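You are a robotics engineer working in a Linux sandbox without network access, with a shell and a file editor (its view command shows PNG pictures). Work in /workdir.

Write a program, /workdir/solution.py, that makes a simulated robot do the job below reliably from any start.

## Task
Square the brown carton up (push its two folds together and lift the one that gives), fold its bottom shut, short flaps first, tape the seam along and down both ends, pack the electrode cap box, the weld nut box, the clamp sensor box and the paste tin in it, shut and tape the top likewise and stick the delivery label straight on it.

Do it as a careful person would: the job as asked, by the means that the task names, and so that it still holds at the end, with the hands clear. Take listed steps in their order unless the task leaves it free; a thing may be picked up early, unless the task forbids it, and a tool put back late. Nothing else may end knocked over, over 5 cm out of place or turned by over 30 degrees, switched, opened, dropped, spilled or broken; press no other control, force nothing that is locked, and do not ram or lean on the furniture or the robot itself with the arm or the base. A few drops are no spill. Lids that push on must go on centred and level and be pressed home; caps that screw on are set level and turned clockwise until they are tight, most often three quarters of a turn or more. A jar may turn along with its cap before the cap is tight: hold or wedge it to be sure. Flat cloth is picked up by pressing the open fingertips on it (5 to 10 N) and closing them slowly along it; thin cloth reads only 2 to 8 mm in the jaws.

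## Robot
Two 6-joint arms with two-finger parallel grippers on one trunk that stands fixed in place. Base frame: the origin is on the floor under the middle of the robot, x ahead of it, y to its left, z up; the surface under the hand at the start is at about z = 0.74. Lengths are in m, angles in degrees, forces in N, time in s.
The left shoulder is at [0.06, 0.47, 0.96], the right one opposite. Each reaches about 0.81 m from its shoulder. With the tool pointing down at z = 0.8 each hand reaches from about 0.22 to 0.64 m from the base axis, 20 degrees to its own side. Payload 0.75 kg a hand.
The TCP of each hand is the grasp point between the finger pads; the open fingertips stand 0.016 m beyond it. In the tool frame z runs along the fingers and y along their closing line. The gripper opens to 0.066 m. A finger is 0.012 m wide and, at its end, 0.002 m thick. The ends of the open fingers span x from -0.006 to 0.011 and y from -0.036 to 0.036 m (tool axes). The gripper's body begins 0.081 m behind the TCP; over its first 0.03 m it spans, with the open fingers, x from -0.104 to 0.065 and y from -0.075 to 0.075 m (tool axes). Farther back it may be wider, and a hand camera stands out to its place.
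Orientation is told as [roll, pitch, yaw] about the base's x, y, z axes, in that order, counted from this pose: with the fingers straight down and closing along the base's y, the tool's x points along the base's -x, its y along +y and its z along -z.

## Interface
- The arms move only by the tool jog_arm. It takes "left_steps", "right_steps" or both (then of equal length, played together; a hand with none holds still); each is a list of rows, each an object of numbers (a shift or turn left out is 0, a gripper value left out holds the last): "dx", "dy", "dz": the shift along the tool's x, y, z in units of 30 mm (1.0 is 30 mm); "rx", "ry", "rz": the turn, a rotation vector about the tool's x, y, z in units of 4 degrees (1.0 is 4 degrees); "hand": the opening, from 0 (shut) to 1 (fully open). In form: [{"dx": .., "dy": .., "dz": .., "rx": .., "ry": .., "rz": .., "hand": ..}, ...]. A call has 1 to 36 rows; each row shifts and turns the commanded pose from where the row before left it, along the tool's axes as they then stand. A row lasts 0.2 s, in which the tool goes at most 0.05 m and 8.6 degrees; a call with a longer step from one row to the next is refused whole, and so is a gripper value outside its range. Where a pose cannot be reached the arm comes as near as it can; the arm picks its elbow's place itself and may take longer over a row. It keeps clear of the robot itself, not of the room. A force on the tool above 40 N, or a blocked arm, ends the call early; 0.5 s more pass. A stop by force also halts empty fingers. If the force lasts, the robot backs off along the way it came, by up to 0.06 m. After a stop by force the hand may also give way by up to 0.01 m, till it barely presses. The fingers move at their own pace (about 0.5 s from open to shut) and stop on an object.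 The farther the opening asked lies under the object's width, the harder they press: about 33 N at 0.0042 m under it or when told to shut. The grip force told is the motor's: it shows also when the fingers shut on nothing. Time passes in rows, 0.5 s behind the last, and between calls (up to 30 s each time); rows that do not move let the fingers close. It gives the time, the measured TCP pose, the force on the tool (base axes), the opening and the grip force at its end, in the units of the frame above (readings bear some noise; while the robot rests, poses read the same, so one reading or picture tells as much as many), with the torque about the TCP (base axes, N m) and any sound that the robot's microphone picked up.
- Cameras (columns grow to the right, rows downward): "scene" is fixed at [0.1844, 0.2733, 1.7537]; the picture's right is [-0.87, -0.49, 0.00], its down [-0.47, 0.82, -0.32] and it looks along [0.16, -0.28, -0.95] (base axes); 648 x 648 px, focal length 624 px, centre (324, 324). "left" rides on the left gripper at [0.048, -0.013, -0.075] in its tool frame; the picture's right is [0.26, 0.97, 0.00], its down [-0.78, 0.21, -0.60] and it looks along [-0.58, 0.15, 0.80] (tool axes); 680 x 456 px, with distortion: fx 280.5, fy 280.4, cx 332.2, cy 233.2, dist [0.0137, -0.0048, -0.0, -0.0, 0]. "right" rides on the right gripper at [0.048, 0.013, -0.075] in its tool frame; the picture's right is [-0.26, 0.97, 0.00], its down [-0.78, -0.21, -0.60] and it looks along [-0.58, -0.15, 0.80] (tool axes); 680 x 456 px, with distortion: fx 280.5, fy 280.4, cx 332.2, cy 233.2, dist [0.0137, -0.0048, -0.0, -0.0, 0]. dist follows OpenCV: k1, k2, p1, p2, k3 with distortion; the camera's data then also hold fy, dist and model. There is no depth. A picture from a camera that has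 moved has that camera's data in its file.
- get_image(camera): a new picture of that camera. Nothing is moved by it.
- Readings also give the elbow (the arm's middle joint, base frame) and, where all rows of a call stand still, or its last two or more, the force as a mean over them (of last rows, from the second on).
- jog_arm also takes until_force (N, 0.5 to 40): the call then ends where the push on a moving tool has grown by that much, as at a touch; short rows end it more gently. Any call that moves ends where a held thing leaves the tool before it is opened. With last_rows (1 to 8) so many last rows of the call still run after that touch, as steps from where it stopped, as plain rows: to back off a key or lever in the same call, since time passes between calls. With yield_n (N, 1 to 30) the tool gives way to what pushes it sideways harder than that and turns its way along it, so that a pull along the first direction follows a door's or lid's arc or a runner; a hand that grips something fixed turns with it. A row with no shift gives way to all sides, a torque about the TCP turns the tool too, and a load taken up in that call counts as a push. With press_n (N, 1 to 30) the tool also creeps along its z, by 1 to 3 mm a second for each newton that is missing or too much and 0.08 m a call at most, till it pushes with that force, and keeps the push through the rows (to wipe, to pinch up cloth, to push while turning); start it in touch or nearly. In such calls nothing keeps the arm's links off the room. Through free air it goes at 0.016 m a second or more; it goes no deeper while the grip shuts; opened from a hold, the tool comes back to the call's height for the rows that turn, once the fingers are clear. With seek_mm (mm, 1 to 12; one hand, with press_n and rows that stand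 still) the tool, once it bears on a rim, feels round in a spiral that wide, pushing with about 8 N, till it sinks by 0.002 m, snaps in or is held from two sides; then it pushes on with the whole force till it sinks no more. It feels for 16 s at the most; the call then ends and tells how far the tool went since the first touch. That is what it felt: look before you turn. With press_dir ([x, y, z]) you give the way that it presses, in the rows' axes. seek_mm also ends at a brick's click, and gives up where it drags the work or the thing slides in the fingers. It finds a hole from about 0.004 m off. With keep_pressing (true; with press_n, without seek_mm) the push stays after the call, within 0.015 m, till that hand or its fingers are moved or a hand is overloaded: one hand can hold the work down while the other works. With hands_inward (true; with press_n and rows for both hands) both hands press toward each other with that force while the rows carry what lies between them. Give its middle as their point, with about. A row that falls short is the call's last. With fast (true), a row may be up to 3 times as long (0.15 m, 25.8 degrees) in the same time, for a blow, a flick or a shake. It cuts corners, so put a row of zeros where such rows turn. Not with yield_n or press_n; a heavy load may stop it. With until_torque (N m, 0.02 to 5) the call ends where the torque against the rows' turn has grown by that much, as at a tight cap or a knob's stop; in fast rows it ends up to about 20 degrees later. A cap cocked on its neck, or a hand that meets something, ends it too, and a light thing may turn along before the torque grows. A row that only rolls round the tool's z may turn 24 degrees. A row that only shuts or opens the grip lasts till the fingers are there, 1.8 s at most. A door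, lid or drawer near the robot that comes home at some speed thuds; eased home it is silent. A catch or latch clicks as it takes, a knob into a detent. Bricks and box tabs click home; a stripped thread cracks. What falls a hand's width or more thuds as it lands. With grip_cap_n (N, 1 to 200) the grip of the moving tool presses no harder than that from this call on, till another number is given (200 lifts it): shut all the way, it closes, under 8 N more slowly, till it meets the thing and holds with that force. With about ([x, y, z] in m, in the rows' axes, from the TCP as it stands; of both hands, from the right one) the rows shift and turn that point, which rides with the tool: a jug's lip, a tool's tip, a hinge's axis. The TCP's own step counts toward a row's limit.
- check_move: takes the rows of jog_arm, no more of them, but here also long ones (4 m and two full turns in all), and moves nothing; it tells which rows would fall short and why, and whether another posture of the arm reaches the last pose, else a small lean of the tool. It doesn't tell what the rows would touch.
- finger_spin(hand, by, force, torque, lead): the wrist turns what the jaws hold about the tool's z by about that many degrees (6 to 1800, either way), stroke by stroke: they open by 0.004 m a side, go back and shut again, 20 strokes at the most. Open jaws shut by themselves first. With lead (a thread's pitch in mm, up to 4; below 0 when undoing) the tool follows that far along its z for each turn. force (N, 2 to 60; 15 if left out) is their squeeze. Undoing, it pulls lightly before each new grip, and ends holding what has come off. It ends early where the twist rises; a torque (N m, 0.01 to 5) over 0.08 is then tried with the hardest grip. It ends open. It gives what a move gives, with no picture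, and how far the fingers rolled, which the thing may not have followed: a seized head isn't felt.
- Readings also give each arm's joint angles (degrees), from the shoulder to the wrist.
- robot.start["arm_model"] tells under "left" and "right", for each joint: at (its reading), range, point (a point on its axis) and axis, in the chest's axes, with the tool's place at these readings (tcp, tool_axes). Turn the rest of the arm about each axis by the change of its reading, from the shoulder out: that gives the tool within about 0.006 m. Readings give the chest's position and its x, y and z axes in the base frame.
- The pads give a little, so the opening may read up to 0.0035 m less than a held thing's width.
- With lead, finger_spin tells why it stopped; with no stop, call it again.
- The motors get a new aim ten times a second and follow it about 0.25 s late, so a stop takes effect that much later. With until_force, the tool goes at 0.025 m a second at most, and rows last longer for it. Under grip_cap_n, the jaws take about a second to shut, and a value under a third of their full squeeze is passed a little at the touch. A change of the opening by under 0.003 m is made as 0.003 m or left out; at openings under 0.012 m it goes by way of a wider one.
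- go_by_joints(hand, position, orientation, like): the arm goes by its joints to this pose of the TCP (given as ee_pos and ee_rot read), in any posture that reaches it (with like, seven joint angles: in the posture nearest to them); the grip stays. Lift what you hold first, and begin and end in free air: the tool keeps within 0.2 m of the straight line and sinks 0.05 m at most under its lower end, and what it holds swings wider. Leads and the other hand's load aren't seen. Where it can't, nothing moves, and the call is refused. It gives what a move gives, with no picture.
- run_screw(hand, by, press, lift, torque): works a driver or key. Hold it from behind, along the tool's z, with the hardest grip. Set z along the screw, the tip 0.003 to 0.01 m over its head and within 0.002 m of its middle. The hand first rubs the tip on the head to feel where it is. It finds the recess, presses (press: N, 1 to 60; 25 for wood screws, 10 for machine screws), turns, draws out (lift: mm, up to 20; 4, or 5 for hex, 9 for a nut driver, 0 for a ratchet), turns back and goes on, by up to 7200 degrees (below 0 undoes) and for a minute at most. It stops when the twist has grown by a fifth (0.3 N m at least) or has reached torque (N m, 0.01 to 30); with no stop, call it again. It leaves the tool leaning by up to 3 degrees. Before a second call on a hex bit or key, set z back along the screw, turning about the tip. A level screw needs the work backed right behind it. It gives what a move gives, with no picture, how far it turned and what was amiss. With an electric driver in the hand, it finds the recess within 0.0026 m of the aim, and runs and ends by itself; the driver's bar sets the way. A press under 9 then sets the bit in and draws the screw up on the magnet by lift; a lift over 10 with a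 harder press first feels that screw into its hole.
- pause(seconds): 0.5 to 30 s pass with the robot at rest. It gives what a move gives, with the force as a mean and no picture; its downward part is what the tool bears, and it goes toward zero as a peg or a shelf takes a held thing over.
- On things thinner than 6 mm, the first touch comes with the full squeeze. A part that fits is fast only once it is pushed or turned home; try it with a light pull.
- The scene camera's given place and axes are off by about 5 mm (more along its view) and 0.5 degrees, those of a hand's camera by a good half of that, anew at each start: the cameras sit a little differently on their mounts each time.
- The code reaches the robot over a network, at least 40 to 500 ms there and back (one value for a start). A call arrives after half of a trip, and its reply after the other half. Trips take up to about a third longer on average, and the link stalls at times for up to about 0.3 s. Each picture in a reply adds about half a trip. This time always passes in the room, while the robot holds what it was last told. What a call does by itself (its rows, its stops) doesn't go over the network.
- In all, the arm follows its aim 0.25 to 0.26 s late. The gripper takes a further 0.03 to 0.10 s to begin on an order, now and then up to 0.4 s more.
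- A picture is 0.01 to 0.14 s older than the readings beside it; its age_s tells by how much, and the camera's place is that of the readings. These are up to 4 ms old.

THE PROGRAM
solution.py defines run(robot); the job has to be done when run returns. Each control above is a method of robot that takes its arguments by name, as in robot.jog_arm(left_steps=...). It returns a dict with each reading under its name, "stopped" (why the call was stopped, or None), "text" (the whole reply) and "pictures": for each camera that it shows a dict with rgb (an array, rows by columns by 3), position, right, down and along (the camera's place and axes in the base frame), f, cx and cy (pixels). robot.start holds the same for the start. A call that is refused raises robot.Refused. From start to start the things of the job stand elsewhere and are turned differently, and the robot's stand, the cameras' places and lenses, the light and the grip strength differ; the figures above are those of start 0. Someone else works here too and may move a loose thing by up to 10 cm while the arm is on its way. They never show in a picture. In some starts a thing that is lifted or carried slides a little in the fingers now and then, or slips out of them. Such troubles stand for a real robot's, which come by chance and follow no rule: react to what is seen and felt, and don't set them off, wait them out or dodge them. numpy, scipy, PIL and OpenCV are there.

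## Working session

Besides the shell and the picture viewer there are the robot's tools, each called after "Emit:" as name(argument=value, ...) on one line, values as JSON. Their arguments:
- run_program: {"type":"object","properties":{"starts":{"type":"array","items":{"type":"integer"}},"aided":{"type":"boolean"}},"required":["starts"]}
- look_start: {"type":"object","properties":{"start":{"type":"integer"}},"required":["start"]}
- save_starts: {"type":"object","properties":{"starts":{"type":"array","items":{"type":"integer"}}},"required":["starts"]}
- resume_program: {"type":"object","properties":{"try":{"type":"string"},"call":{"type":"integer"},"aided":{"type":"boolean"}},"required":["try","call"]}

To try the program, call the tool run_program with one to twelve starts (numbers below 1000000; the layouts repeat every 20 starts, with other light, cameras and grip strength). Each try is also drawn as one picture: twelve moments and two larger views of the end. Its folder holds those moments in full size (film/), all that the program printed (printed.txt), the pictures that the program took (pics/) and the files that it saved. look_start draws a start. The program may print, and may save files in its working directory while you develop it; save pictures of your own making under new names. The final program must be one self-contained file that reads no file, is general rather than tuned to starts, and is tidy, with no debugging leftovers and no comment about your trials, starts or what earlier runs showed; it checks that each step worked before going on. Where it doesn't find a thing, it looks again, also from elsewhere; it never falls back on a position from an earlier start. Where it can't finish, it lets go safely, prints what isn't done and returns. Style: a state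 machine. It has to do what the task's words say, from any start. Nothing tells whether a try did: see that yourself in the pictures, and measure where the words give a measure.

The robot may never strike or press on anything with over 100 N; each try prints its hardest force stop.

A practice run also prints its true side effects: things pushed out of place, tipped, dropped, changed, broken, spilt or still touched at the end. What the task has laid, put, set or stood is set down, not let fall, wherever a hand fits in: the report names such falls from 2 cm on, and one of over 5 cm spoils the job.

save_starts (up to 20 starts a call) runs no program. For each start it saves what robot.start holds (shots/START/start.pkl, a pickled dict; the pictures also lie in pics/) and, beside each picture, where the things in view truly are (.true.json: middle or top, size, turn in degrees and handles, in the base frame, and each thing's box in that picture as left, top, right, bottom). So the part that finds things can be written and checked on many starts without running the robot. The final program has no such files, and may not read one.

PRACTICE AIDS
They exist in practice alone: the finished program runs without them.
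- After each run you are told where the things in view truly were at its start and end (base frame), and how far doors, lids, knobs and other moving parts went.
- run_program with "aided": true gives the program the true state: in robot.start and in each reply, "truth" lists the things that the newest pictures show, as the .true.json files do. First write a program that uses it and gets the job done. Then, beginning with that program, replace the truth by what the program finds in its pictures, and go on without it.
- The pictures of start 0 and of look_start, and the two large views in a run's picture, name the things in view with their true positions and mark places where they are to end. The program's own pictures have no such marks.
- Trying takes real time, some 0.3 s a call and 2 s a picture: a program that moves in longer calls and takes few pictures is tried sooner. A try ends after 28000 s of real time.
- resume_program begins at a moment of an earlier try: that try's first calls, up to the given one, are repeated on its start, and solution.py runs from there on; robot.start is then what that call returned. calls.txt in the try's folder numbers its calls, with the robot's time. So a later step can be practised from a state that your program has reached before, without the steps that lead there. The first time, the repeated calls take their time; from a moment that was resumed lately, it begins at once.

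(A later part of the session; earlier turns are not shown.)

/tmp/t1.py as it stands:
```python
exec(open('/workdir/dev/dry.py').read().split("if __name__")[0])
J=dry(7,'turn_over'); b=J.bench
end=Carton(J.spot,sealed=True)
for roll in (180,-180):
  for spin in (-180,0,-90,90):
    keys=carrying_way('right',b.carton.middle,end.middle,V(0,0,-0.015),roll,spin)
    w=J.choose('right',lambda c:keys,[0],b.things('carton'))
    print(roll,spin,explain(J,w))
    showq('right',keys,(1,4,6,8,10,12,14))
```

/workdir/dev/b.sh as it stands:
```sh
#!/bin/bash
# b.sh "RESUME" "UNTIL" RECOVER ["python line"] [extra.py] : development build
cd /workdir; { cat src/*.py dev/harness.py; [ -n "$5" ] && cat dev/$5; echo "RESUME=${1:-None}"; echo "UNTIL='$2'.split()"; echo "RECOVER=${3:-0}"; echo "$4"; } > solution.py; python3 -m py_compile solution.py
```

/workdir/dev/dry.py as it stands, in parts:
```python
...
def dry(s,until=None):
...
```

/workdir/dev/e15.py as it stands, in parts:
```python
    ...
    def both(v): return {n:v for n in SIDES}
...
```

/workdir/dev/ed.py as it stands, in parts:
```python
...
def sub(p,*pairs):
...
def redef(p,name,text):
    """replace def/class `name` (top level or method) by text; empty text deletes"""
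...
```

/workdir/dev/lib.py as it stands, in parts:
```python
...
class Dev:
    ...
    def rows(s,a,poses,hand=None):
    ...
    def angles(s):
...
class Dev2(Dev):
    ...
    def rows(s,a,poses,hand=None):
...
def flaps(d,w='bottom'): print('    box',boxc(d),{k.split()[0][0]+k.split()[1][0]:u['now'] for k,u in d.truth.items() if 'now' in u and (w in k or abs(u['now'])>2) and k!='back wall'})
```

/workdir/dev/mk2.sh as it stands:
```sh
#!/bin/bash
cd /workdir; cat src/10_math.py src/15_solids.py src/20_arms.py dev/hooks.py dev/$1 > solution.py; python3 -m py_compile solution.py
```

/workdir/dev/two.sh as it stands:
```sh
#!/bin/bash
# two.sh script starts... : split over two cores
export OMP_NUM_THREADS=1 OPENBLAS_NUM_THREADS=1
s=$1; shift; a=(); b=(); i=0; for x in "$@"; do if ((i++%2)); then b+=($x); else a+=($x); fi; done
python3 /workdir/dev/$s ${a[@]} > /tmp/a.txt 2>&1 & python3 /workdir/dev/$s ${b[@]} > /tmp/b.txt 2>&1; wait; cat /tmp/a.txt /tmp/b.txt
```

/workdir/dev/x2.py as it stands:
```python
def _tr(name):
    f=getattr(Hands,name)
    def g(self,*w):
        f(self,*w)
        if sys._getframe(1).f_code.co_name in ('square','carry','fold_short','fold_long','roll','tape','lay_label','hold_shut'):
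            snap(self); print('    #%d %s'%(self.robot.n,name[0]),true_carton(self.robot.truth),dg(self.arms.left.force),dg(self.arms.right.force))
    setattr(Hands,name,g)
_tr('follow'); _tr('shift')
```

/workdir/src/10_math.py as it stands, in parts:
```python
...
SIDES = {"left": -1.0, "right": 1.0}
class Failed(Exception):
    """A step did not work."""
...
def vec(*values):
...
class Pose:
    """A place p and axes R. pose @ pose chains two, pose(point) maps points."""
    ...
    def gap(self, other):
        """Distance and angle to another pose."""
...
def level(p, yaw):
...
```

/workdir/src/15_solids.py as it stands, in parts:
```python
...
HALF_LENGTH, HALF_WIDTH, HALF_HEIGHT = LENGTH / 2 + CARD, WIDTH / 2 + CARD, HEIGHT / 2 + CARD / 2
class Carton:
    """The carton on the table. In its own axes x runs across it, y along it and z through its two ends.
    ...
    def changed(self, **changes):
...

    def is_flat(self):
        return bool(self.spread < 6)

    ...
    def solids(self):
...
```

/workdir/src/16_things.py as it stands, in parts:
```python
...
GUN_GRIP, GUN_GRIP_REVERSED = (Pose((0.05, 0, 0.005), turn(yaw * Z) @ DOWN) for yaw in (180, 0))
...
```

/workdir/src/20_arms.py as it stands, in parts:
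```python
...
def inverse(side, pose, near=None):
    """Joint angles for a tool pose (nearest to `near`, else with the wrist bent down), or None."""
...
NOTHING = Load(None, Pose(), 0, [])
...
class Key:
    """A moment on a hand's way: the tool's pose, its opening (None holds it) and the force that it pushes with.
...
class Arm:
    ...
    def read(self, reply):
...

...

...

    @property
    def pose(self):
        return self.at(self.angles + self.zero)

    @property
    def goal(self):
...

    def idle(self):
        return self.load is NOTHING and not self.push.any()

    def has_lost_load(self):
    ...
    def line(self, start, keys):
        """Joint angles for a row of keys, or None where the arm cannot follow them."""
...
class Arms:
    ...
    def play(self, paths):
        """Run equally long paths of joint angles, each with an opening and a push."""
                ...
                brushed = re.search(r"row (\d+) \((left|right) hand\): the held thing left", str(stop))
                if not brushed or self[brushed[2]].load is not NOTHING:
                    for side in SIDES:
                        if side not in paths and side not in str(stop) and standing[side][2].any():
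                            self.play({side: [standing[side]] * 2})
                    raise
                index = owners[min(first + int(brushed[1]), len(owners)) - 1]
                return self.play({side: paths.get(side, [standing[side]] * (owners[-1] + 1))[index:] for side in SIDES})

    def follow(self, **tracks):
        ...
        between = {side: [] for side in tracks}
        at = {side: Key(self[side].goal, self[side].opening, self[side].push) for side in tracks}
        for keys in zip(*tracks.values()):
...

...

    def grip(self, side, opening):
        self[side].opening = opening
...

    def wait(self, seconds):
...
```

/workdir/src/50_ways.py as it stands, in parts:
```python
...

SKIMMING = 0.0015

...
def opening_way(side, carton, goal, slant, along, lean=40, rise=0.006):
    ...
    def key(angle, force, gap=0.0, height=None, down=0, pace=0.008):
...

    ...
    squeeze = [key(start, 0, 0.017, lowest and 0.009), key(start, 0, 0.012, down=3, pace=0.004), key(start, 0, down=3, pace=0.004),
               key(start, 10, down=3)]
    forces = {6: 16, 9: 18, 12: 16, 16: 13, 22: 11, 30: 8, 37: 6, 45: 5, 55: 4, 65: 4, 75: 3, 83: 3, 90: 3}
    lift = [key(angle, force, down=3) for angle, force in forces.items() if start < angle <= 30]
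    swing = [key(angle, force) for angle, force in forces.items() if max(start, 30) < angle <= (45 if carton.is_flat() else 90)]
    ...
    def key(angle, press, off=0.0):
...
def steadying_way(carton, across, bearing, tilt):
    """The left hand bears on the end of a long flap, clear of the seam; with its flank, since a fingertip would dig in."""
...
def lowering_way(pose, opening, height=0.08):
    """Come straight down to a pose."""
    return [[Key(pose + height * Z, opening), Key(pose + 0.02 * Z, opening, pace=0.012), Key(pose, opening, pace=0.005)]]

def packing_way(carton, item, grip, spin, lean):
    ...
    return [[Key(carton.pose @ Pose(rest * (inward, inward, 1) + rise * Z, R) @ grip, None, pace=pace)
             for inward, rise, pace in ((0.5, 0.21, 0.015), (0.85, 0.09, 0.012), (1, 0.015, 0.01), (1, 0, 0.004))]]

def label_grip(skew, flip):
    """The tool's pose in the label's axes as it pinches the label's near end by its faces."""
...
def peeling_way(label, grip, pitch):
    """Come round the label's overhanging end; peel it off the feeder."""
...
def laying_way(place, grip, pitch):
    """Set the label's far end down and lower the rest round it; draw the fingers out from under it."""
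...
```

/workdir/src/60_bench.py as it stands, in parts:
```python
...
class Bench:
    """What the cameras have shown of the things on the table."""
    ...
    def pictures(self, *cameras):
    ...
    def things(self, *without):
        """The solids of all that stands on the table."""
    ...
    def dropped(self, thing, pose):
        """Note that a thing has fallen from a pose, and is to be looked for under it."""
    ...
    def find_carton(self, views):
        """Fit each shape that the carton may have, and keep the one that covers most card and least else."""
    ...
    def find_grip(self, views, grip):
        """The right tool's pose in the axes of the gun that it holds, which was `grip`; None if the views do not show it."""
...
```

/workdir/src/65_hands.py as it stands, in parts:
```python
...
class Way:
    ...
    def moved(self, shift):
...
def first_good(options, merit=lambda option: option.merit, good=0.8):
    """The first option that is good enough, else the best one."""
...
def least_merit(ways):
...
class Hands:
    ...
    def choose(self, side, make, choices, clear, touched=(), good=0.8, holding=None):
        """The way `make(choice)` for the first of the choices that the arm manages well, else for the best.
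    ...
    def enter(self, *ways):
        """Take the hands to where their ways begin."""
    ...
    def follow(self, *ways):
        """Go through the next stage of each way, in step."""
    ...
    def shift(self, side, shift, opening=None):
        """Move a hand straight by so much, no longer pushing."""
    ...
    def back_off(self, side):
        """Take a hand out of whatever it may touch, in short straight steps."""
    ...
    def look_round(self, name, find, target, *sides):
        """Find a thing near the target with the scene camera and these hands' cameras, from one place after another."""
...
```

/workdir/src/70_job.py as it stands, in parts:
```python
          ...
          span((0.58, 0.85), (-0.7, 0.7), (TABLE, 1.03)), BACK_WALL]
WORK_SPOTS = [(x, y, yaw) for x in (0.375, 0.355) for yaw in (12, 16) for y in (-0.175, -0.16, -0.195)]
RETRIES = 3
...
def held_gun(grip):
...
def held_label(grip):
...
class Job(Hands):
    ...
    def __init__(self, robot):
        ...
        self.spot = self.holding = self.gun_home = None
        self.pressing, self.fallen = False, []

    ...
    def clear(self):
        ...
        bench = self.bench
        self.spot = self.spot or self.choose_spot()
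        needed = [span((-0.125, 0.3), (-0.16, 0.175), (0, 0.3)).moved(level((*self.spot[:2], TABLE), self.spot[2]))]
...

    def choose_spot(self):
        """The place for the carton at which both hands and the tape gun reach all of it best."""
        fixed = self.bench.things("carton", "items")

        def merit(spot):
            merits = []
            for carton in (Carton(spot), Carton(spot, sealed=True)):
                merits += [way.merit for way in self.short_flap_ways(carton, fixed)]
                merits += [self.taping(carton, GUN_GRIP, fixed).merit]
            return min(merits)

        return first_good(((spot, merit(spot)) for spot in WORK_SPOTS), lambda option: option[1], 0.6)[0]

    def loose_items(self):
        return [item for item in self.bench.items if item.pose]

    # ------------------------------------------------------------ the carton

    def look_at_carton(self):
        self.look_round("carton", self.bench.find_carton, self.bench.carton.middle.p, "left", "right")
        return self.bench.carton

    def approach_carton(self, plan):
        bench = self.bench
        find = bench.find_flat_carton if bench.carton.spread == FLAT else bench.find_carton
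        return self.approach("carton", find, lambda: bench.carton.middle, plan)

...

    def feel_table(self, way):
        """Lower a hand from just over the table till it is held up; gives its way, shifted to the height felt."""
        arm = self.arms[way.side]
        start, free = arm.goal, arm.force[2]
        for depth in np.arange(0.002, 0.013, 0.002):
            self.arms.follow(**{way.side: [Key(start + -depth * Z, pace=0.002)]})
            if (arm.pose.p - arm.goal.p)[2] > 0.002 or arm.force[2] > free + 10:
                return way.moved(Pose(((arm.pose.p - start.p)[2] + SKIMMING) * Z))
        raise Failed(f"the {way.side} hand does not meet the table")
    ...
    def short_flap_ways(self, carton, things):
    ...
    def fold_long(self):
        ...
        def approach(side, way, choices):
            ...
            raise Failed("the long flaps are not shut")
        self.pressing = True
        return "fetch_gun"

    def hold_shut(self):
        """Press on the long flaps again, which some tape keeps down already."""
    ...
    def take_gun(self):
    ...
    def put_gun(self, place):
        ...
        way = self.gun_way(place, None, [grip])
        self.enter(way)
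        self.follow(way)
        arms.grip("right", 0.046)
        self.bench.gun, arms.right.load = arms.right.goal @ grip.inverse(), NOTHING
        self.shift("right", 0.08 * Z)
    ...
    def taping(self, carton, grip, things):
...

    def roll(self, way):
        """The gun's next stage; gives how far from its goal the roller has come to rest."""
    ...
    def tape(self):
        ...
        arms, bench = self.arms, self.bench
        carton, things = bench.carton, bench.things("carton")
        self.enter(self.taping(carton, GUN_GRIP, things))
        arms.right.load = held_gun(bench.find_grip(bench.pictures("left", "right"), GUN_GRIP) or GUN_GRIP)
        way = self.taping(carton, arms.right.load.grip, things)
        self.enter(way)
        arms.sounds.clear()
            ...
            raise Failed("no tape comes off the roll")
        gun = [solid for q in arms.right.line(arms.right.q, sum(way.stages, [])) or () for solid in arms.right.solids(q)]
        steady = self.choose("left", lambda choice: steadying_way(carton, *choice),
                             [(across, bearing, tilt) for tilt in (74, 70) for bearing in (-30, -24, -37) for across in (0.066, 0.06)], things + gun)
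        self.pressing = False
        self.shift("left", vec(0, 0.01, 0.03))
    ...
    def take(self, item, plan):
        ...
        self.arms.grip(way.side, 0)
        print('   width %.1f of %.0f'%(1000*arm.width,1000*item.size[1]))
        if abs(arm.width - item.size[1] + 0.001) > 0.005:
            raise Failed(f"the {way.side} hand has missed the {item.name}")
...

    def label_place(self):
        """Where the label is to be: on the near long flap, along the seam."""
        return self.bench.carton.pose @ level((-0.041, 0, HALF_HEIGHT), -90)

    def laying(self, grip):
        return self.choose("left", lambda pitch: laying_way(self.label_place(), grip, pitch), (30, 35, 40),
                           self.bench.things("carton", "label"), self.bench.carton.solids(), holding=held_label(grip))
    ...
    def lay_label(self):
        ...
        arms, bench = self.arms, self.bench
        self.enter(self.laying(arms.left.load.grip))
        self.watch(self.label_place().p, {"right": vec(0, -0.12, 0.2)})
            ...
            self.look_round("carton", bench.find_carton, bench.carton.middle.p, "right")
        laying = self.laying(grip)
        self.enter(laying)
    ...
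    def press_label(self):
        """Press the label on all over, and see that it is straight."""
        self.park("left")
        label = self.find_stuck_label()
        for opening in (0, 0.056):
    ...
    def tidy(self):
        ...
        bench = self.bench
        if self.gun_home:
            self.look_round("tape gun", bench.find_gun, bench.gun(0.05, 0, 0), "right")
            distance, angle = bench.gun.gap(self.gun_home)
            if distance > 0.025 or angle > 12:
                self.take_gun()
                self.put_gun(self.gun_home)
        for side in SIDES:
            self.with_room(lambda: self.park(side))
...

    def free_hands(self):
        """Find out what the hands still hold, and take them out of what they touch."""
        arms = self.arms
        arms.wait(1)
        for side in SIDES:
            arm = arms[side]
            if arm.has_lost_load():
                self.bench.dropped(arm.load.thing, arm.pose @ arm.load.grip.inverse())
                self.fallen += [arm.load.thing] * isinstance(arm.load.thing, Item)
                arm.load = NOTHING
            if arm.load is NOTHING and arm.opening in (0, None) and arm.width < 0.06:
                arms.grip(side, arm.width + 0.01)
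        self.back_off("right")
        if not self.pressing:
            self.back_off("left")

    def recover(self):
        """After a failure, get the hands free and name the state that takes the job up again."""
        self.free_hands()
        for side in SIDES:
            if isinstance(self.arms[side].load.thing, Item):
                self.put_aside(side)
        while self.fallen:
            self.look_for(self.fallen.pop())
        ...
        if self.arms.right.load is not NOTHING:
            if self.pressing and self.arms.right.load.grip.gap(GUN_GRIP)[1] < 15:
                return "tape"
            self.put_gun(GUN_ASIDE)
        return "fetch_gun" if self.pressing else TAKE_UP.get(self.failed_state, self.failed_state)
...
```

```bash
cd /workdir; python3 - <<'E'
exec(open('/workdir/dev/ed.py').read())
W='src/50_ways.py'
sub(W,'''               key(start, 10, down=3)]''','''               key(start, 10, down=3)] + [key(start, 16, down=3)] * 2 * carton.is_flat()''')
sub(W,'''lift = [key(angle, force, down=3) for angle''','''lift = [key(angle, force, down=3, pace=0.003 if angle < 15 else 0.006) for angle''')
E
awk '/== fetch_gun/{f=1} f' runs/099_start2/log.txt | grep -v -E 'NOTE.*(rip|left the)|^[a-z_]+: ' | cut -c1-135 | head -40; echo; awk '/== return_gun/{n++} n==2' runs/099_start3/log.txt | grep -v -E 'NOTE.*(rip|left the)|^[a-z_]+: ' | cut -c1-135 | head -8
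```

```text
#163 t375 cpu28 pic71 == fetch_gun
   #166 t382 gun ok (383,-625,1.0) [[0.376, -0.627, 0.769]]
   #166 enter r 1.0 (P[50,0,5][0,0,180],0)
   #169 t385 gun ok (382,-623,0.0) [[0.376, -0.627, 0.769]]
   STOP #172 t392 stopped in row 6 (right hand): the held thing left the tool; the commanded pose is now the measured one F [-1,3,3] [1
   FAILED #172 stopped in row 6 (right hand): the held thing left the tool; the commanded pose is now the measured one ['fetch_gun', 't
#172 t392 cpu28 pic75 == recover
#174 t395 cpu28 pic75 == fetch_gun
   #178 t399 gun ok (380,-625,1.1) [[0.373, -0.627, 0.769]]
   #178 enter r 1.0 (P[50,0,5][0,0,180],0)
   #181 t402 gun ok (379,-622,0.3) [[0.373, -0.627, 0.769]]
#184 t410 cpu29 pic79 == tape
   #184 enter r 0.9 (-50,60)
   log find_grip AttributeError("'NoneType' object has no attribute 'p'")
   #192 enter r 0.9 (-50,60)
    #195 f (428,-130,64.7) z876 sp88.9 b[53,88,52,88] [-1,0,-1] [3,-2,-12]
    #197 f (428,-96,-9.8) z876 sp89.9 b[52,88,52,88] [0,0,0] [-3,-10,-5]
   FAILED #197 the tape gun has caught on the carton ['tape', 'roll']
#197 t444 cpu29 pic84 == recover
#199 t448 cpu30 pic84 == tape
   #199 enter r 0.9 (-50,60)
   log find_grip AttributeError("'NoneType' object has no attribute 'p'")
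   #203 enter r 0.9 (-50,60)
   STOP #205 t463 stopped in row 17 (right hand): the held thing left the tool; the commanded pose is now the measured one F [0,1,0] [-
   FAILED #205 stopped in row 17 (right hand): the held thing left the tool; the commanded pose is now the measured one ['tape', 'roll'
#205 t463 cpu30 pic87 == recover
#207 t466 cpu30 pic87 == fetch_gun
   #212 t474 gun NO (463,-496,109.6) [[0.467, -0.549, 0.772]]
   #215 t478 gun NO (463,-496,109.6) [[0.467, -0.549, 0.772]]
   #218 t483 gun NO (463,-496,109.6) [[0.467, -0.549, 0.772]]
   FAILED #218 the tape gun is not to be seen ['fetch_gun', 'take_gun', 'look_round']
#218 t483 cpu33 pic93 == recover
#219 t486 cpu33 pic93 == fetch_gun
   #222 t488 gun NO (463,-496,109.6) [[0.467, -0.549, 0.772]]
   #225 t492 gun NO (463,-496,109.6) [[0.467, -0.549, 0.772]]
   #228 t496 gun NO (463,-496,109.6) [[0.467, -0.549, 0.772]]
   FAILED #228 the tape gun is not to be seen ['fetch_gun', 'take_gun', 'look_round']
#228 t496 cpu36 pic99 == recover
#229 t499 cpu36 pic99 == fetch_gun
   #232 t502 gun NO (463,-496,109.6) [[0.467, -0.549, 0.772]]

#436 t1166 cpu55 pic179 == return_gun
   #436 enter r 0.9 (P[50,0,5][0,0,180],0)
   STOP #441 t1191 stopped in row 3 (right hand): the held thing left the tool; the commanded pose is now the measured one F [2,-1,0] [
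   FAILED #441 stopped in row 3 (right hand): the held thing left the tool; the commanded pose is now the measured one ['return_gun', '
#441 t1191 cpu56 pic179 == recover
   FAILED #443 the tape gun has slipped out of the right hand ['recover', 'free_hands', 'grip', 'move']
#443 t1194 cpu56 pic179 == recover
#445 t1197 cpu56 pic179 == check_tape
```

```bash
cd /workdir/runs/099_start2; ls pics/*.png | xargs -n1 basename | sed -n '78,96p' | tr '\n' ' '; sed -n '/^18[4-9] /p;/^19[0-3] /p' calls.txt | tr '\n' ';'
```

```text
192_right.png 200_scene.png 201_right.png 203_scene.png 204_right.png 214_scene.png 215_left.png 216_right.png 219_scene.png 221_scene.png 225_scene.png 226_left.png 227_right.png 235_scene.png 236_right.png 238_scene.png 239_right.png 241_scene.png 242_right.png 184 410.3 s jog_arm;185 418.0 s jog_arm;186 418.8 s go_by_joints;187 423.8 s jog_arm;188 425.0 s go_by_joints;189 430.1 s jog_arm;190 430.2 s get_image;191 430.4 s get_image;192 430.6 s get_image;193 432.7 s jog_arm;
```

```bash
cd /workdir/runs/099_start2/pics; ls *.png | sed -n '70,77p' | tr '\n' ' '; python3 /workdir/dev/mont.py 3 0.6 214_scene.png 215_left.png 216_right.png 219_scene.png 226_left.png 227_right.png
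```

```text
179_scene.png 181_scene.png 183_scene.png 185_scene.png 186_right.png 188_scene.png 189_right.png 191_scene.png 
```

View /workdir/v/a.png

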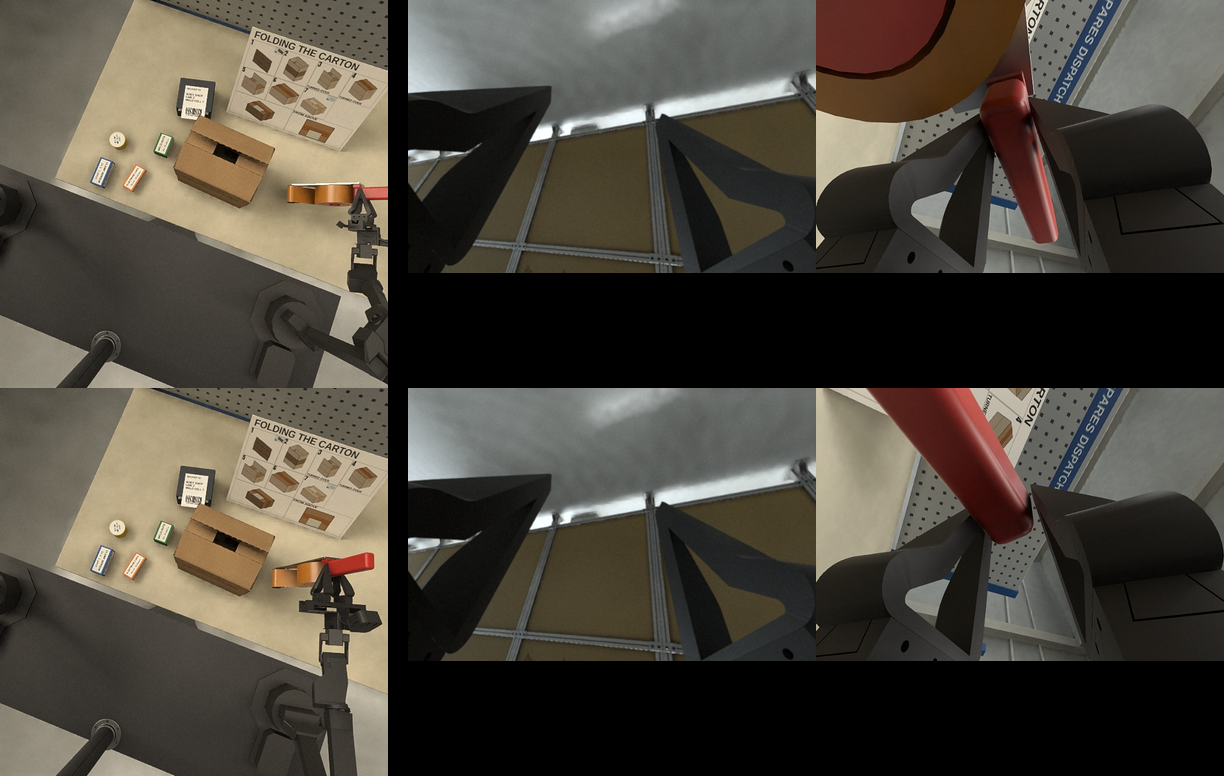

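```bash
cd /workdir; f(){ grep -v -E 'NOTE.*(rip|left the)|^[a-z_]+: ' | cut -c1-125; }; awk '/^#18[0-9].*== tape/{f=1} f' runs/099_start1/log.txt | f | head -12; echo; grep -B7 -A12 'STOP #292' runs/099_start7/log.txt | f; echo; grep -h -E 'label (in|sl)' runs/099_start{1,3,5,7}/log.txt | cut -c1-90; tail -n 5 runs/099_start3/log.txt | f; grep -h width runs/099_start*/log.txt | awk '{printf "%s/%s ",$2,$4}'
```

```text
#188 t390 cpu33 pic83 == tape
   #188 enter r 0.9 (-50,60)
   #194 t402 grip ok [-4,-1,0] [-1.4 11.9  2.9]
   #194 enter r 0.2 (-50,60)
    #199 f (376,-200,17.4) z876 sp88.6 b[90,90,90,90] [1,-1,24] [2,-2,-10]
   FAILED #199 an arm cannot follow its path ['tape', 'roll', 'g', 'follow', 'follow']
#199 t424 cpu35 pic87 == recover
#201 t427 cpu35 pic87 == tape
   #201 enter r 0.9 (-50,60)
   #207 t437 grip ok [-9,-2,0] [0.6 3.9 0.4]
   #207 enter r 0.9 (-50,60)
    #210 f (376,-199,17.5) z876 sp88.6 b[90,90,90,90] [0,-2,23] [5,-3,-10]

   #275 t704 item ok paste (271,215,0.0) | [276,214,758] 58.0
   width 52.2 of 56
   #278 enter l 1.0 P[260,45,758][180,0,180]
   #283 enter r 0.7 P[0,0,8][0,0,120]
   #287 t741 item ok paste (261,47,0.0) | [266,48,758] 57.0
   width 53.2 of 56
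   #290 enter r 0.5 (330,5)
   STOP #292 t760 stopped in row 21 (right hand): the force on the tool passed its limit at 56 N (the readings are from after
   FAILED #292 stopped in row 21 (right hand): the force on the tool passed its limit at 56 N (the readings are from after th
#292 t760 cpu42 pic116 == recover
   #296 enter r 1.0 P[260,45,758][180,0,60]
#302 t786 cpu43 pic116 == pack
   #311 t815 carton ok (375,-161,13.9) sp92 [6,12,1,2] | (380,-162,14.0) z792 sp87.8 b[90,90,90,90]
   #312 enter r 1.0 P[0,0,8][0,0,120]
   #315 t829 item ok paste (258,45,-120.0) | [263,45,758] -62.0
   width 53.1 of 56
   #318 enter r 0.5 (330,5)
   #324 t857 item ok paste (345,-223,-17.0) | [350,-224,766] 42.0
#324 t857 cpu46 pic123 == pack

   label in hand [ 0.003 -0.     0.431  8.89   1.786] [0.898 1.   ]
   label slant 0.4106153668722925
   label in hand [ 0.001  0.003  1.468 11.601  0.379] [0.907 1.   ]
   label slant 0.016892410953261106
   label in hand [-0.006  0.003  0.01   9.069  0.023] [0.929 0.991]
   label slant 0.6268323930066799
   label in hand [0.005 0.002 1.404 8.908 1.025] [0.962 0.992]
   label slant -0.013784179654635409
#516 t1381 cpu59 pic204 == recover
#519 t1386 cpu59 pic204 == tidy
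   #523 t1391 gun ok (381,-598,2.8) [[0.37, -0.607, 0.769]]
done
end #524 t1399 cpu59
44.1/45 52.6/56 44.2/45 47.5/48 47.5/48 39.6/40 39.6/40 53.1/56 52.5/56 44.2/45 44.2/45 44.2/45 39.7/40 44.2/45 44.2/45 47.5/48 39.6/40 47.6/48 39.6/40 39.6/40 47.6/48 47.6/48 52.8/56 52.4/56 44.0/45 44.0/45 44.2/45 52.4/56 44.1/45 39.6/40 44.1/45 44.1/45 47.5/48 47.5/48 52.3/56 52.8/56 39.6/40 39.6/40 45.4/45 39.6/40 44.2/45 47.5/48 47.5/48 52.2/56 53.2/56 53.1/56 39.6/40 39.6/40 44.1/45 44.2/45 39.6/40 
```

```bash
cd /workdir; cat > dev/t3.py <<'E'
exec(open('/workdir/dev/t1.py').read().split("if __name__")[0])
def load(f):
    vs,c,d,T,arms,gun=pickle.load(open(f,'rb'))
    for v in vs: v.rgb=cv2.imdecode(v.rgb,1)
    b=Bench(None,None); b.carton,b.doubts,b.gun=c,d,gun
    return b,vs,T,arms
if __name__=='__main__':
  for f in sys.argv[1:]:
    b,vs,T,arms=load(f); c=b.carton
    ok=b.find_carton(vs); print(f.split('/')[-2][4:],ok,np.round((b.carton.place-c.place)*(1000,1000,1),1),b.carton.flaps.round())
E
dev/two.sh t3.py runs/099_start*/grip_*.pkl
```

```text
start1 True [0.2 0.8 0.1] [92. 89. 92. 90.]
start1 True [-0.5  2.  -0. ] [95. 89. 94. 90.]
start2 False [0. 0. 0.] [93. 88. 92. 89.]
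start3 True [-0.   0.1 -0. ] [88. 84. 88. 90.]
start5 True [ 0.6 -0.6  0.2] [97. 90. 96. 88.]
start5 True [ 1.6 -2.5 -0.1] [102.  90.  90.  85.]
start7 True [-0.4  0.3  0.3] [90. 90. 96. 89.]
start1 True [0.1 1.2 0.1] [93. 89. 93. 90.]
start2 False [0. 0. 0.] [93. 88. 92. 89.]
start3 True [ 0.7 -0.3  0.2] [87. 90. 89. 90.]
start4 True [0.6 0.  0.1] [88. 90. 88. 90.]
start5 True [-0.5  1.   0.2] [94. 89. 90. 86.]
start7 True [ 0.2  0.6 -0. ] [90. 91. 88. 89.]
start8 True [0.2 0.9 0.2] [93. 86. 91. 89.]
```

```bash
cd /workdir; python3 - <<'E'
exec(open('/workdir/dev/ed.py').read())
J='src/70_job.py'; A='src/20_arms.py'; H='src/65_hands.py'; W='src/50_ways.py'
sub(A,'''                if not brushed or self[brushed[2]].load is not NOTHING:
                    for side in SIDES:
                        if side not in paths and side not in str(stop) and standing[side][2].any():
                            self.play({side: [standing[side]] * 2})
                    raise
''','''                if not brushed or self[brushed[2]].load is not NOTHING:
                    raise
''')
sub(A,'''    def grip(self, side, opening):''','''    def sink(self, side, depth, step):
        """Lower a hand step by step, by `depth` at the most; tells whether it is held up."""
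        arm = self[side]
        start, free, lag = arm.goal, arm.force[2], max((arm.pose.p - arm.goal.p)[2], 0)
        for down in np.arange(step, depth + step / 2, step):
            self.follow(**{side: [Key(start + -down * Z)]})
            if (arm.pose.p - arm.goal.p)[2] > lag + 0.002 or arm.force[2] > free + 10:
                return True
        return False

    def grip(self, side, opening):''')
redef(J,'feel_table','''    def feel_table(self, way):
        """Lower a hand from just over the table till it is held up; gives its way, shifted to the height felt."""
        arm = self.arms[way.side]
        start = arm.goal
        if not self.arms.sink(way.side, 0.012, 0.002):
            raise Failed(f"the {way.side} hand does not meet the table")
        return way.moved(Pose(((arm.pose.p - start.p)[2] + SKIMMING) * Z))
''')
sub(J,'''        self.enter(way)
        self.follow(way)
        self.arms.grip(way.side, opening)''','''        self.enter(way)
        self.arms.follow(**{way.side: way.stages[0][:-1]})
        self.arms.sink(way.side, LAST_STRETCH + 0.003, 0.003)
        self.arms.grip(way.side, opening)''')
sub(W,'SKIMMING = 0.0015','SKIMMING, LAST_STRETCH = 0.0015, 0.015')
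sub(W,'''    return [[Key(pose + height * Z, opening), Key(pose + 0.02 * Z, opening, pace=0.012), Key(pose, opening, pace=0.005)]]''',
'''    return [[Key(pose + rise * Z, opening, pace=pace) for rise, pace in ((height, 0.015), (0.04, 0.012), (LAST_STRETCH, 0.005), (0, 0.005))]]''')
sub(W,'((0.5, 0.21, 0.015), (0.85, 0.09, 0.012), (1, 0.015, 0.01), (1, 0, 0.004))','((0.5, 0.21, 0.015), (0.85, 0.09, 0.012), (0.95, 0.045, 0.008), (1, LAST_STRETCH, 0.004), (1, 0, 0.004))')
sub(J,'''        self.pressing = True
        return "fetch_gun"

    def hold_shut''','''        self.pressing = arms.left.key
        return "fetch_gun"

    def hold_shut''')
sub(J,'''        self.pressing = True
        return "fetch_gun"''','''        self.pressing = self.arms.left.key
        return "fetch_gun"''')
sub(A,'''    def idle(self):''','''    @property
    def key(self):
        return Key(self.goal, self.opening, self.push, 0.004)

    def idle(self):''')
sub(A,'at = {side: Key(self[side].goal, self[side].opening, self[side].push) for side in tracks}','at = {side: self[side].key for side in tracks}')
s=open('/workdir/'+J).read().replace('self.pressing = False','self.pressing = None').replace('self.pressing, self.fallen = False, []','self.pressing, self.fallen = None, []'); open('/workdir/'+J,'w').write(s)
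sub(J,'''        carton, things = bench.carton, bench.things("carton")
        self.enter(self.taping(carton, GUN_GRIP, things))
        arms.right.load = held_gun(bench.find_grip(bench.pictures("left", "right"), GUN_GRIP) or GUN_GRIP)
        way = self.taping(carton, arms.right.load.grip, things)
        self.enter(way)''','''        things = bench.things("carton")
        self.enter(self.taping(bench.carton, GUN_GRIP, things))
        views = bench.pictures("left", "right")
        if not bench.find_carton(views) or bench.carton.flaps.min() < 75:
            self.pressing = None
            raise Failed("the flaps are no longer held shut")
        carton = bench.carton = bench.carton.changed(flaps=[90] * 4)
        grip = bench.find_grip(views, GUN_GRIP)
        way = grip and self.taping(carton, grip, things)
        if not way or grip.gap(GUN_GRIP)[1] > 6 and way.merit < 0.4:
            raise Failed("the tape gun has slid in the hand")
        arms.right.load = held_gun(grip)
        self.enter(way)''')
redef(J,'free_hands','''    def free_hands(self):
        """Find out what the hands still hold, and take them out of what they touch; a hand that holds the flaps shut stays."""
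        arms = self.arms
        for side in SIDES:
            arm = arms[side]
            if arm.load is not NOTHING:
                with suppress(Failed):
                    arms.grip(side, 0)
                arms.wait(1.5)
            if arm.has_lost_load():
                self.bench.dropped(arm.load.thing, arm.pose @ arm.load.grip.inverse())
                self.fallen += [arm.load.thing] * isinstance(arm.load.thing, Item)
                arm.load = NOTHING
        for side in ("left", "right"):
            arm = arms[side]
            if arm.load is NOTHING and arm.opening in (0, None) and arm.width < 0.06:
                arms.grip(side, arm.width + 0.01)
        if self.pressing:
            arms.follow(left=[self.pressing])
        self.back_off("right")
        if not self.pressing:
            self.back_off("left")
''')
sub(J,'''            if self.pressing and self.arms.right.load.grip.gap(GUN_GRIP)[1] < 15:
                return "tape"
''','')
sub(J,'''        if self.gun_home:
            self.look_round("tape gun", bench.find_gun, bench.gun(0.05, 0, 0), "right")
            distance, angle = bench.gun.gap(self.gun_home)
            if distance > 0.025 or angle > 12:
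                self.take_gun()
                self.put_gun(self.gun_home)
''','''        for _ in range(3 if self.gun_home else 0):
            self.look_round("tape gun", bench.find_gun, bench.gun(0.05, 0, 0), "right")
            distance, angle = bench.gun.gap(self.gun_home)
            if distance < 0.025 and angle < 15:
                break
            self.take_gun()
            self.put_gun(self.gun_home)
''')
sub(J,"        print('   width %.1f of %.0f'%(1000*arm.width,1000*item.size[1]))\n",'')
sub(J,"if abs(arm.width - item.size[1] + 0.001) > 0.005:","if abs(arm.width - item.size[1] + 0.002) > 0.0055:")
E
LIM=0.4 dev/two.sh dry.py $(seq 0 19) | grep -v -E 'slack|slant' | sed -E 's/ (pack|clear): >[a-z]+( >[a-z]+)*//g; s/ r0.4table@8.9//g; s/ rows[0-9]+//' | cut -c1-200
```

```text
0 (0.355, -0.195, 12) 14s tape: r0.2q[-16,27,159,-29,-95,40]@1/50 r0.2q[-16,27,159,-29,-95,40]@1/50
2 (0.375, -0.175, 16) 11s
4 (0.355, -0.16, 16) 18s square: PARKlw PARKrw PARKlw
6 (0.375, -0.16, 16) 16s tape: l0.2feed@1/3
8 (0.375, -0.175, 16) 12s
10 (0.375, -0.175, 16) 18s square: l0.3carton@17/24 fetch_gun: r0.4q[-18,18,107,0,55,163]@0/5 return_gun: r0.4q[-18,12,103,0,65,163]@0/6
12 (0.375, -0.175, 16) 15s
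14 (0.375, -0.175, 16) 12s
16 (0.355, -0.16, 16) 17s
18 (0.355, -0.16, 16) 17s
1 (0.375, -0.175, 16) 12s peel_label: l-0.1carton@2/8 FAILED the left hand cannot get at its work @['peel_label', 'approach', 'enter', 'enter']
3 (0.375, -0.175, 16) 17s square: l0.2carton@17/24 square: l0.2table@3/21
5 (0.375, -0.175, 16) 11s
7 (0.375, -0.175, 16) 12s tape: l0.1carton@1/3
9 (0.375, -0.175, 16) 12s
11 (0.375, -0.175, 16) 12s
13 (0.355, -0.16, 16) 16s
15 (0.375, -0.175, 16) 12s
17 (0.375, -0.195, 16) 14s
19 (0.375, -0.175, 16) 12s
```

```bash
cd /workdir; python3 - <<'E'
exec(open('/workdir/dev/ed.py').read())
J='src/70_job.py'; W='src/50_ways.py'
sub(J,'for y in (-0.175, -0.16, -0.195)]','for y in (-0.195, -0.175, -0.16, -0.21)]')
redef(J,'choose_spot','''    def choose_spot(self):
        """The place for the carton at which both hands, the tape gun and the label reach all of it best."""
        fixed = self.bench.things("carton", "items", "gun")

        def merits(spot):
            for sealed in (True, False):
                shut = Carton(spot, sealed=sealed, flaps=[90] * 4)
                taping = self.taping(shut, GUN_GRIP, fixed)
                yield taping.merit
                yield self.steadying(shut, fixed, taping.path[-len(taping.path) // 2:]).merit
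                yield least_merit(self.short_flap_ways(Carton(spot, sealed=sealed), fixed))
                if sealed:
                    yield least_merit(self.label_ways(shut, "items"))

        best = (-np.inf, WORK_SPOTS[0])
        for spot in WORK_SPOTS:
            worst = 1
            for merit in merits(spot):
                worst = min(worst, merit)
                if worst <= best[0]:
                    break
            best = max(best, (worst, spot), key=lambda option: option[0])
            if best[0] > 0.45:
                break
        return best[1]
''')
sub(J,'''    def roll(self, way):''','''    def steadying(self, carton, things, gun_path):
        """The left hand's way to hold the carton while the right arm takes the gun along these joint angles."""
        gun = copy.copy(self.arms.right)
        gun.load = held_gun(GUN_GRIP) if gun.load is NOTHING else gun.load
        choices = [(across, bearing, tilt) for tilt in (74, 70) for bearing in (-30, -24, -37) for across in (0.066, 0.06)]
        return self.choose("left", lambda choice: steadying_way(carton, *choice), choices,
                           things + [solid for q in gun_path for solid in gun.solids(q, gun.load.width)])

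    def roll(self, way):''')
s=open('/workdir/'+J).read()
a=s.index('        gun = [solid for q in arms.right.line('); b=s.index('        self.pressing = None\n        self.shift("left", vec(0, 0.01, 0.03))')
s=s[:a]+'        steady = self.steadying(carton, things, arms.right.line(arms.right.q, sum(way.stages, [])) or ())\n'+s[b:]
a=s.index('    def label_place(self):'); b=s.index('        self.follow(way)\n        arms.grip("left", 0)')
s=s[:a]+'''    def laying(self, carton, grip, *without):
        return self.choose("left", lambda pitch: laying_way(carton.label_place(), grip, pitch), (30, 35, 40),
                           self.bench.things("carton", "label", *without), carton.solids(), holding=held_label(grip))

    def label_ways(self, carton, *without):
        """The left hand's ways to peel the label off and to lay it on, for the pinch that suits both."""
        bench = self.bench
        things = bench.things("carton", "label", *without) + carton.solids()

        def ways(grip):
            peeling = self.choose("left", lambda pitch: peeling_way(bench.label, grip, pitch), (28, 35), things, good=0.1)
            return [peeling, self.laying(carton, grip, *without) if peeling.merit > 0 else peeling]

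        grips = [label_grip(skew, flip) for skew in (0, -15, 15, -30, 30, -45) for flip in (1, -1)]
        return first_good(map(ways, grips), least_merit, 0.5)

    def peel_label(self):
        """Peel the label off its feeder with the left hand."""
        arms, bench = self.arms, self.bench
        way, = self.approach("label", bench.find_label, lambda: bench.label, lambda: self.label_ways(bench.carton)[:1])
'''+s[b:]
s=s.replace('self.label_place()','bench.carton.label_place()').replace('self.laying(arms.left.load.grip)','self.laying(bench.carton, arms.left.load.grip)').replace('laying = self.laying(grip)','laying = self.laying(bench.carton, grip)')
s=s.replace('''        """Press the label on all over, and see that it is straight."""
''','''        """Press the label on all over, and see that it is straight."""
        bench = self.bench
''').replace("taping.path[-len(taping.path) // 2:]","(taping.path or [])[-25:]")
open('/workdir/'+J,'w').write(s)
sub('src/15_solids.py','''    def is_flat(self):''','''    def label_place(self):
        """Where the label is to be: on the near long flap, along the seam."""
        return self.pose @ level((-0.041, 0, HALF_HEIGHT), -90)

    def is_flat(self):''')
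E
cat > dev/dr.sh <<'E'
LIM=${LIM:-0.4} /workdir/dev/two.sh dry.py "$@" | grep -v -E 'slack|slant' | sed -E 's/ (pack|clear): >[a-z]+( >[a-z]+)*//g; s/ r0.4table@8.9//g; s/ rows[0-9]+//; s/, /,/g' | cut -c1-170
E
chmod +x dev/dr.sh; dev/dr.sh $(seq 0 19)
```

```text
0 (0.375,-0.195,12) 11s
2 (0.375,-0.195,12) 11s
4 (0.375,-0.195,12) 14s square: PARKlw PARKrw PARKlw
6 (0.375,-0.21,12) 14s
8 (0.375,-0.175,16) 14s
10 (0.375,-0.195,12) 18s square: l0.3carton@17/24 fetch_gun: r0.4q[-18,18,107,0,55,163]@0/5 return_gun: r0.4q[-18,12,103,0,65,163]@0/6
12 (0.375,-0.195,16) 18s
14 (0.375,-0.195,12) 11s
16 (0.375,-0.195,12) 12s
18 (0.375,-0.195,12) 12s
1 (0.355,-0.195,16) 18s
3 (0.375,-0.195,12) 17s square: l0.2carton@17/24 square: l0.2table@3/21
5 (0.375,-0.195,12) 12s
7 (0.355,-0.21,16) 21s [10s] turn_over: r0.4q[-8,33,104,66,107,-81]@15/29
9 (0.375,-0.195,12) 12s
11 (0.375,-0.195,12) 12s
13 (0.375,-0.195,12) 11s
15 (0.375,-0.195,12) 11s
17 (0.375,-0.195,12) 11s
19 (0.375,-0.195,12) 11s
```

```bash
cd /workdir; dev/b.sh None "" 1 "" x2.py
```

```text
(no output)
```

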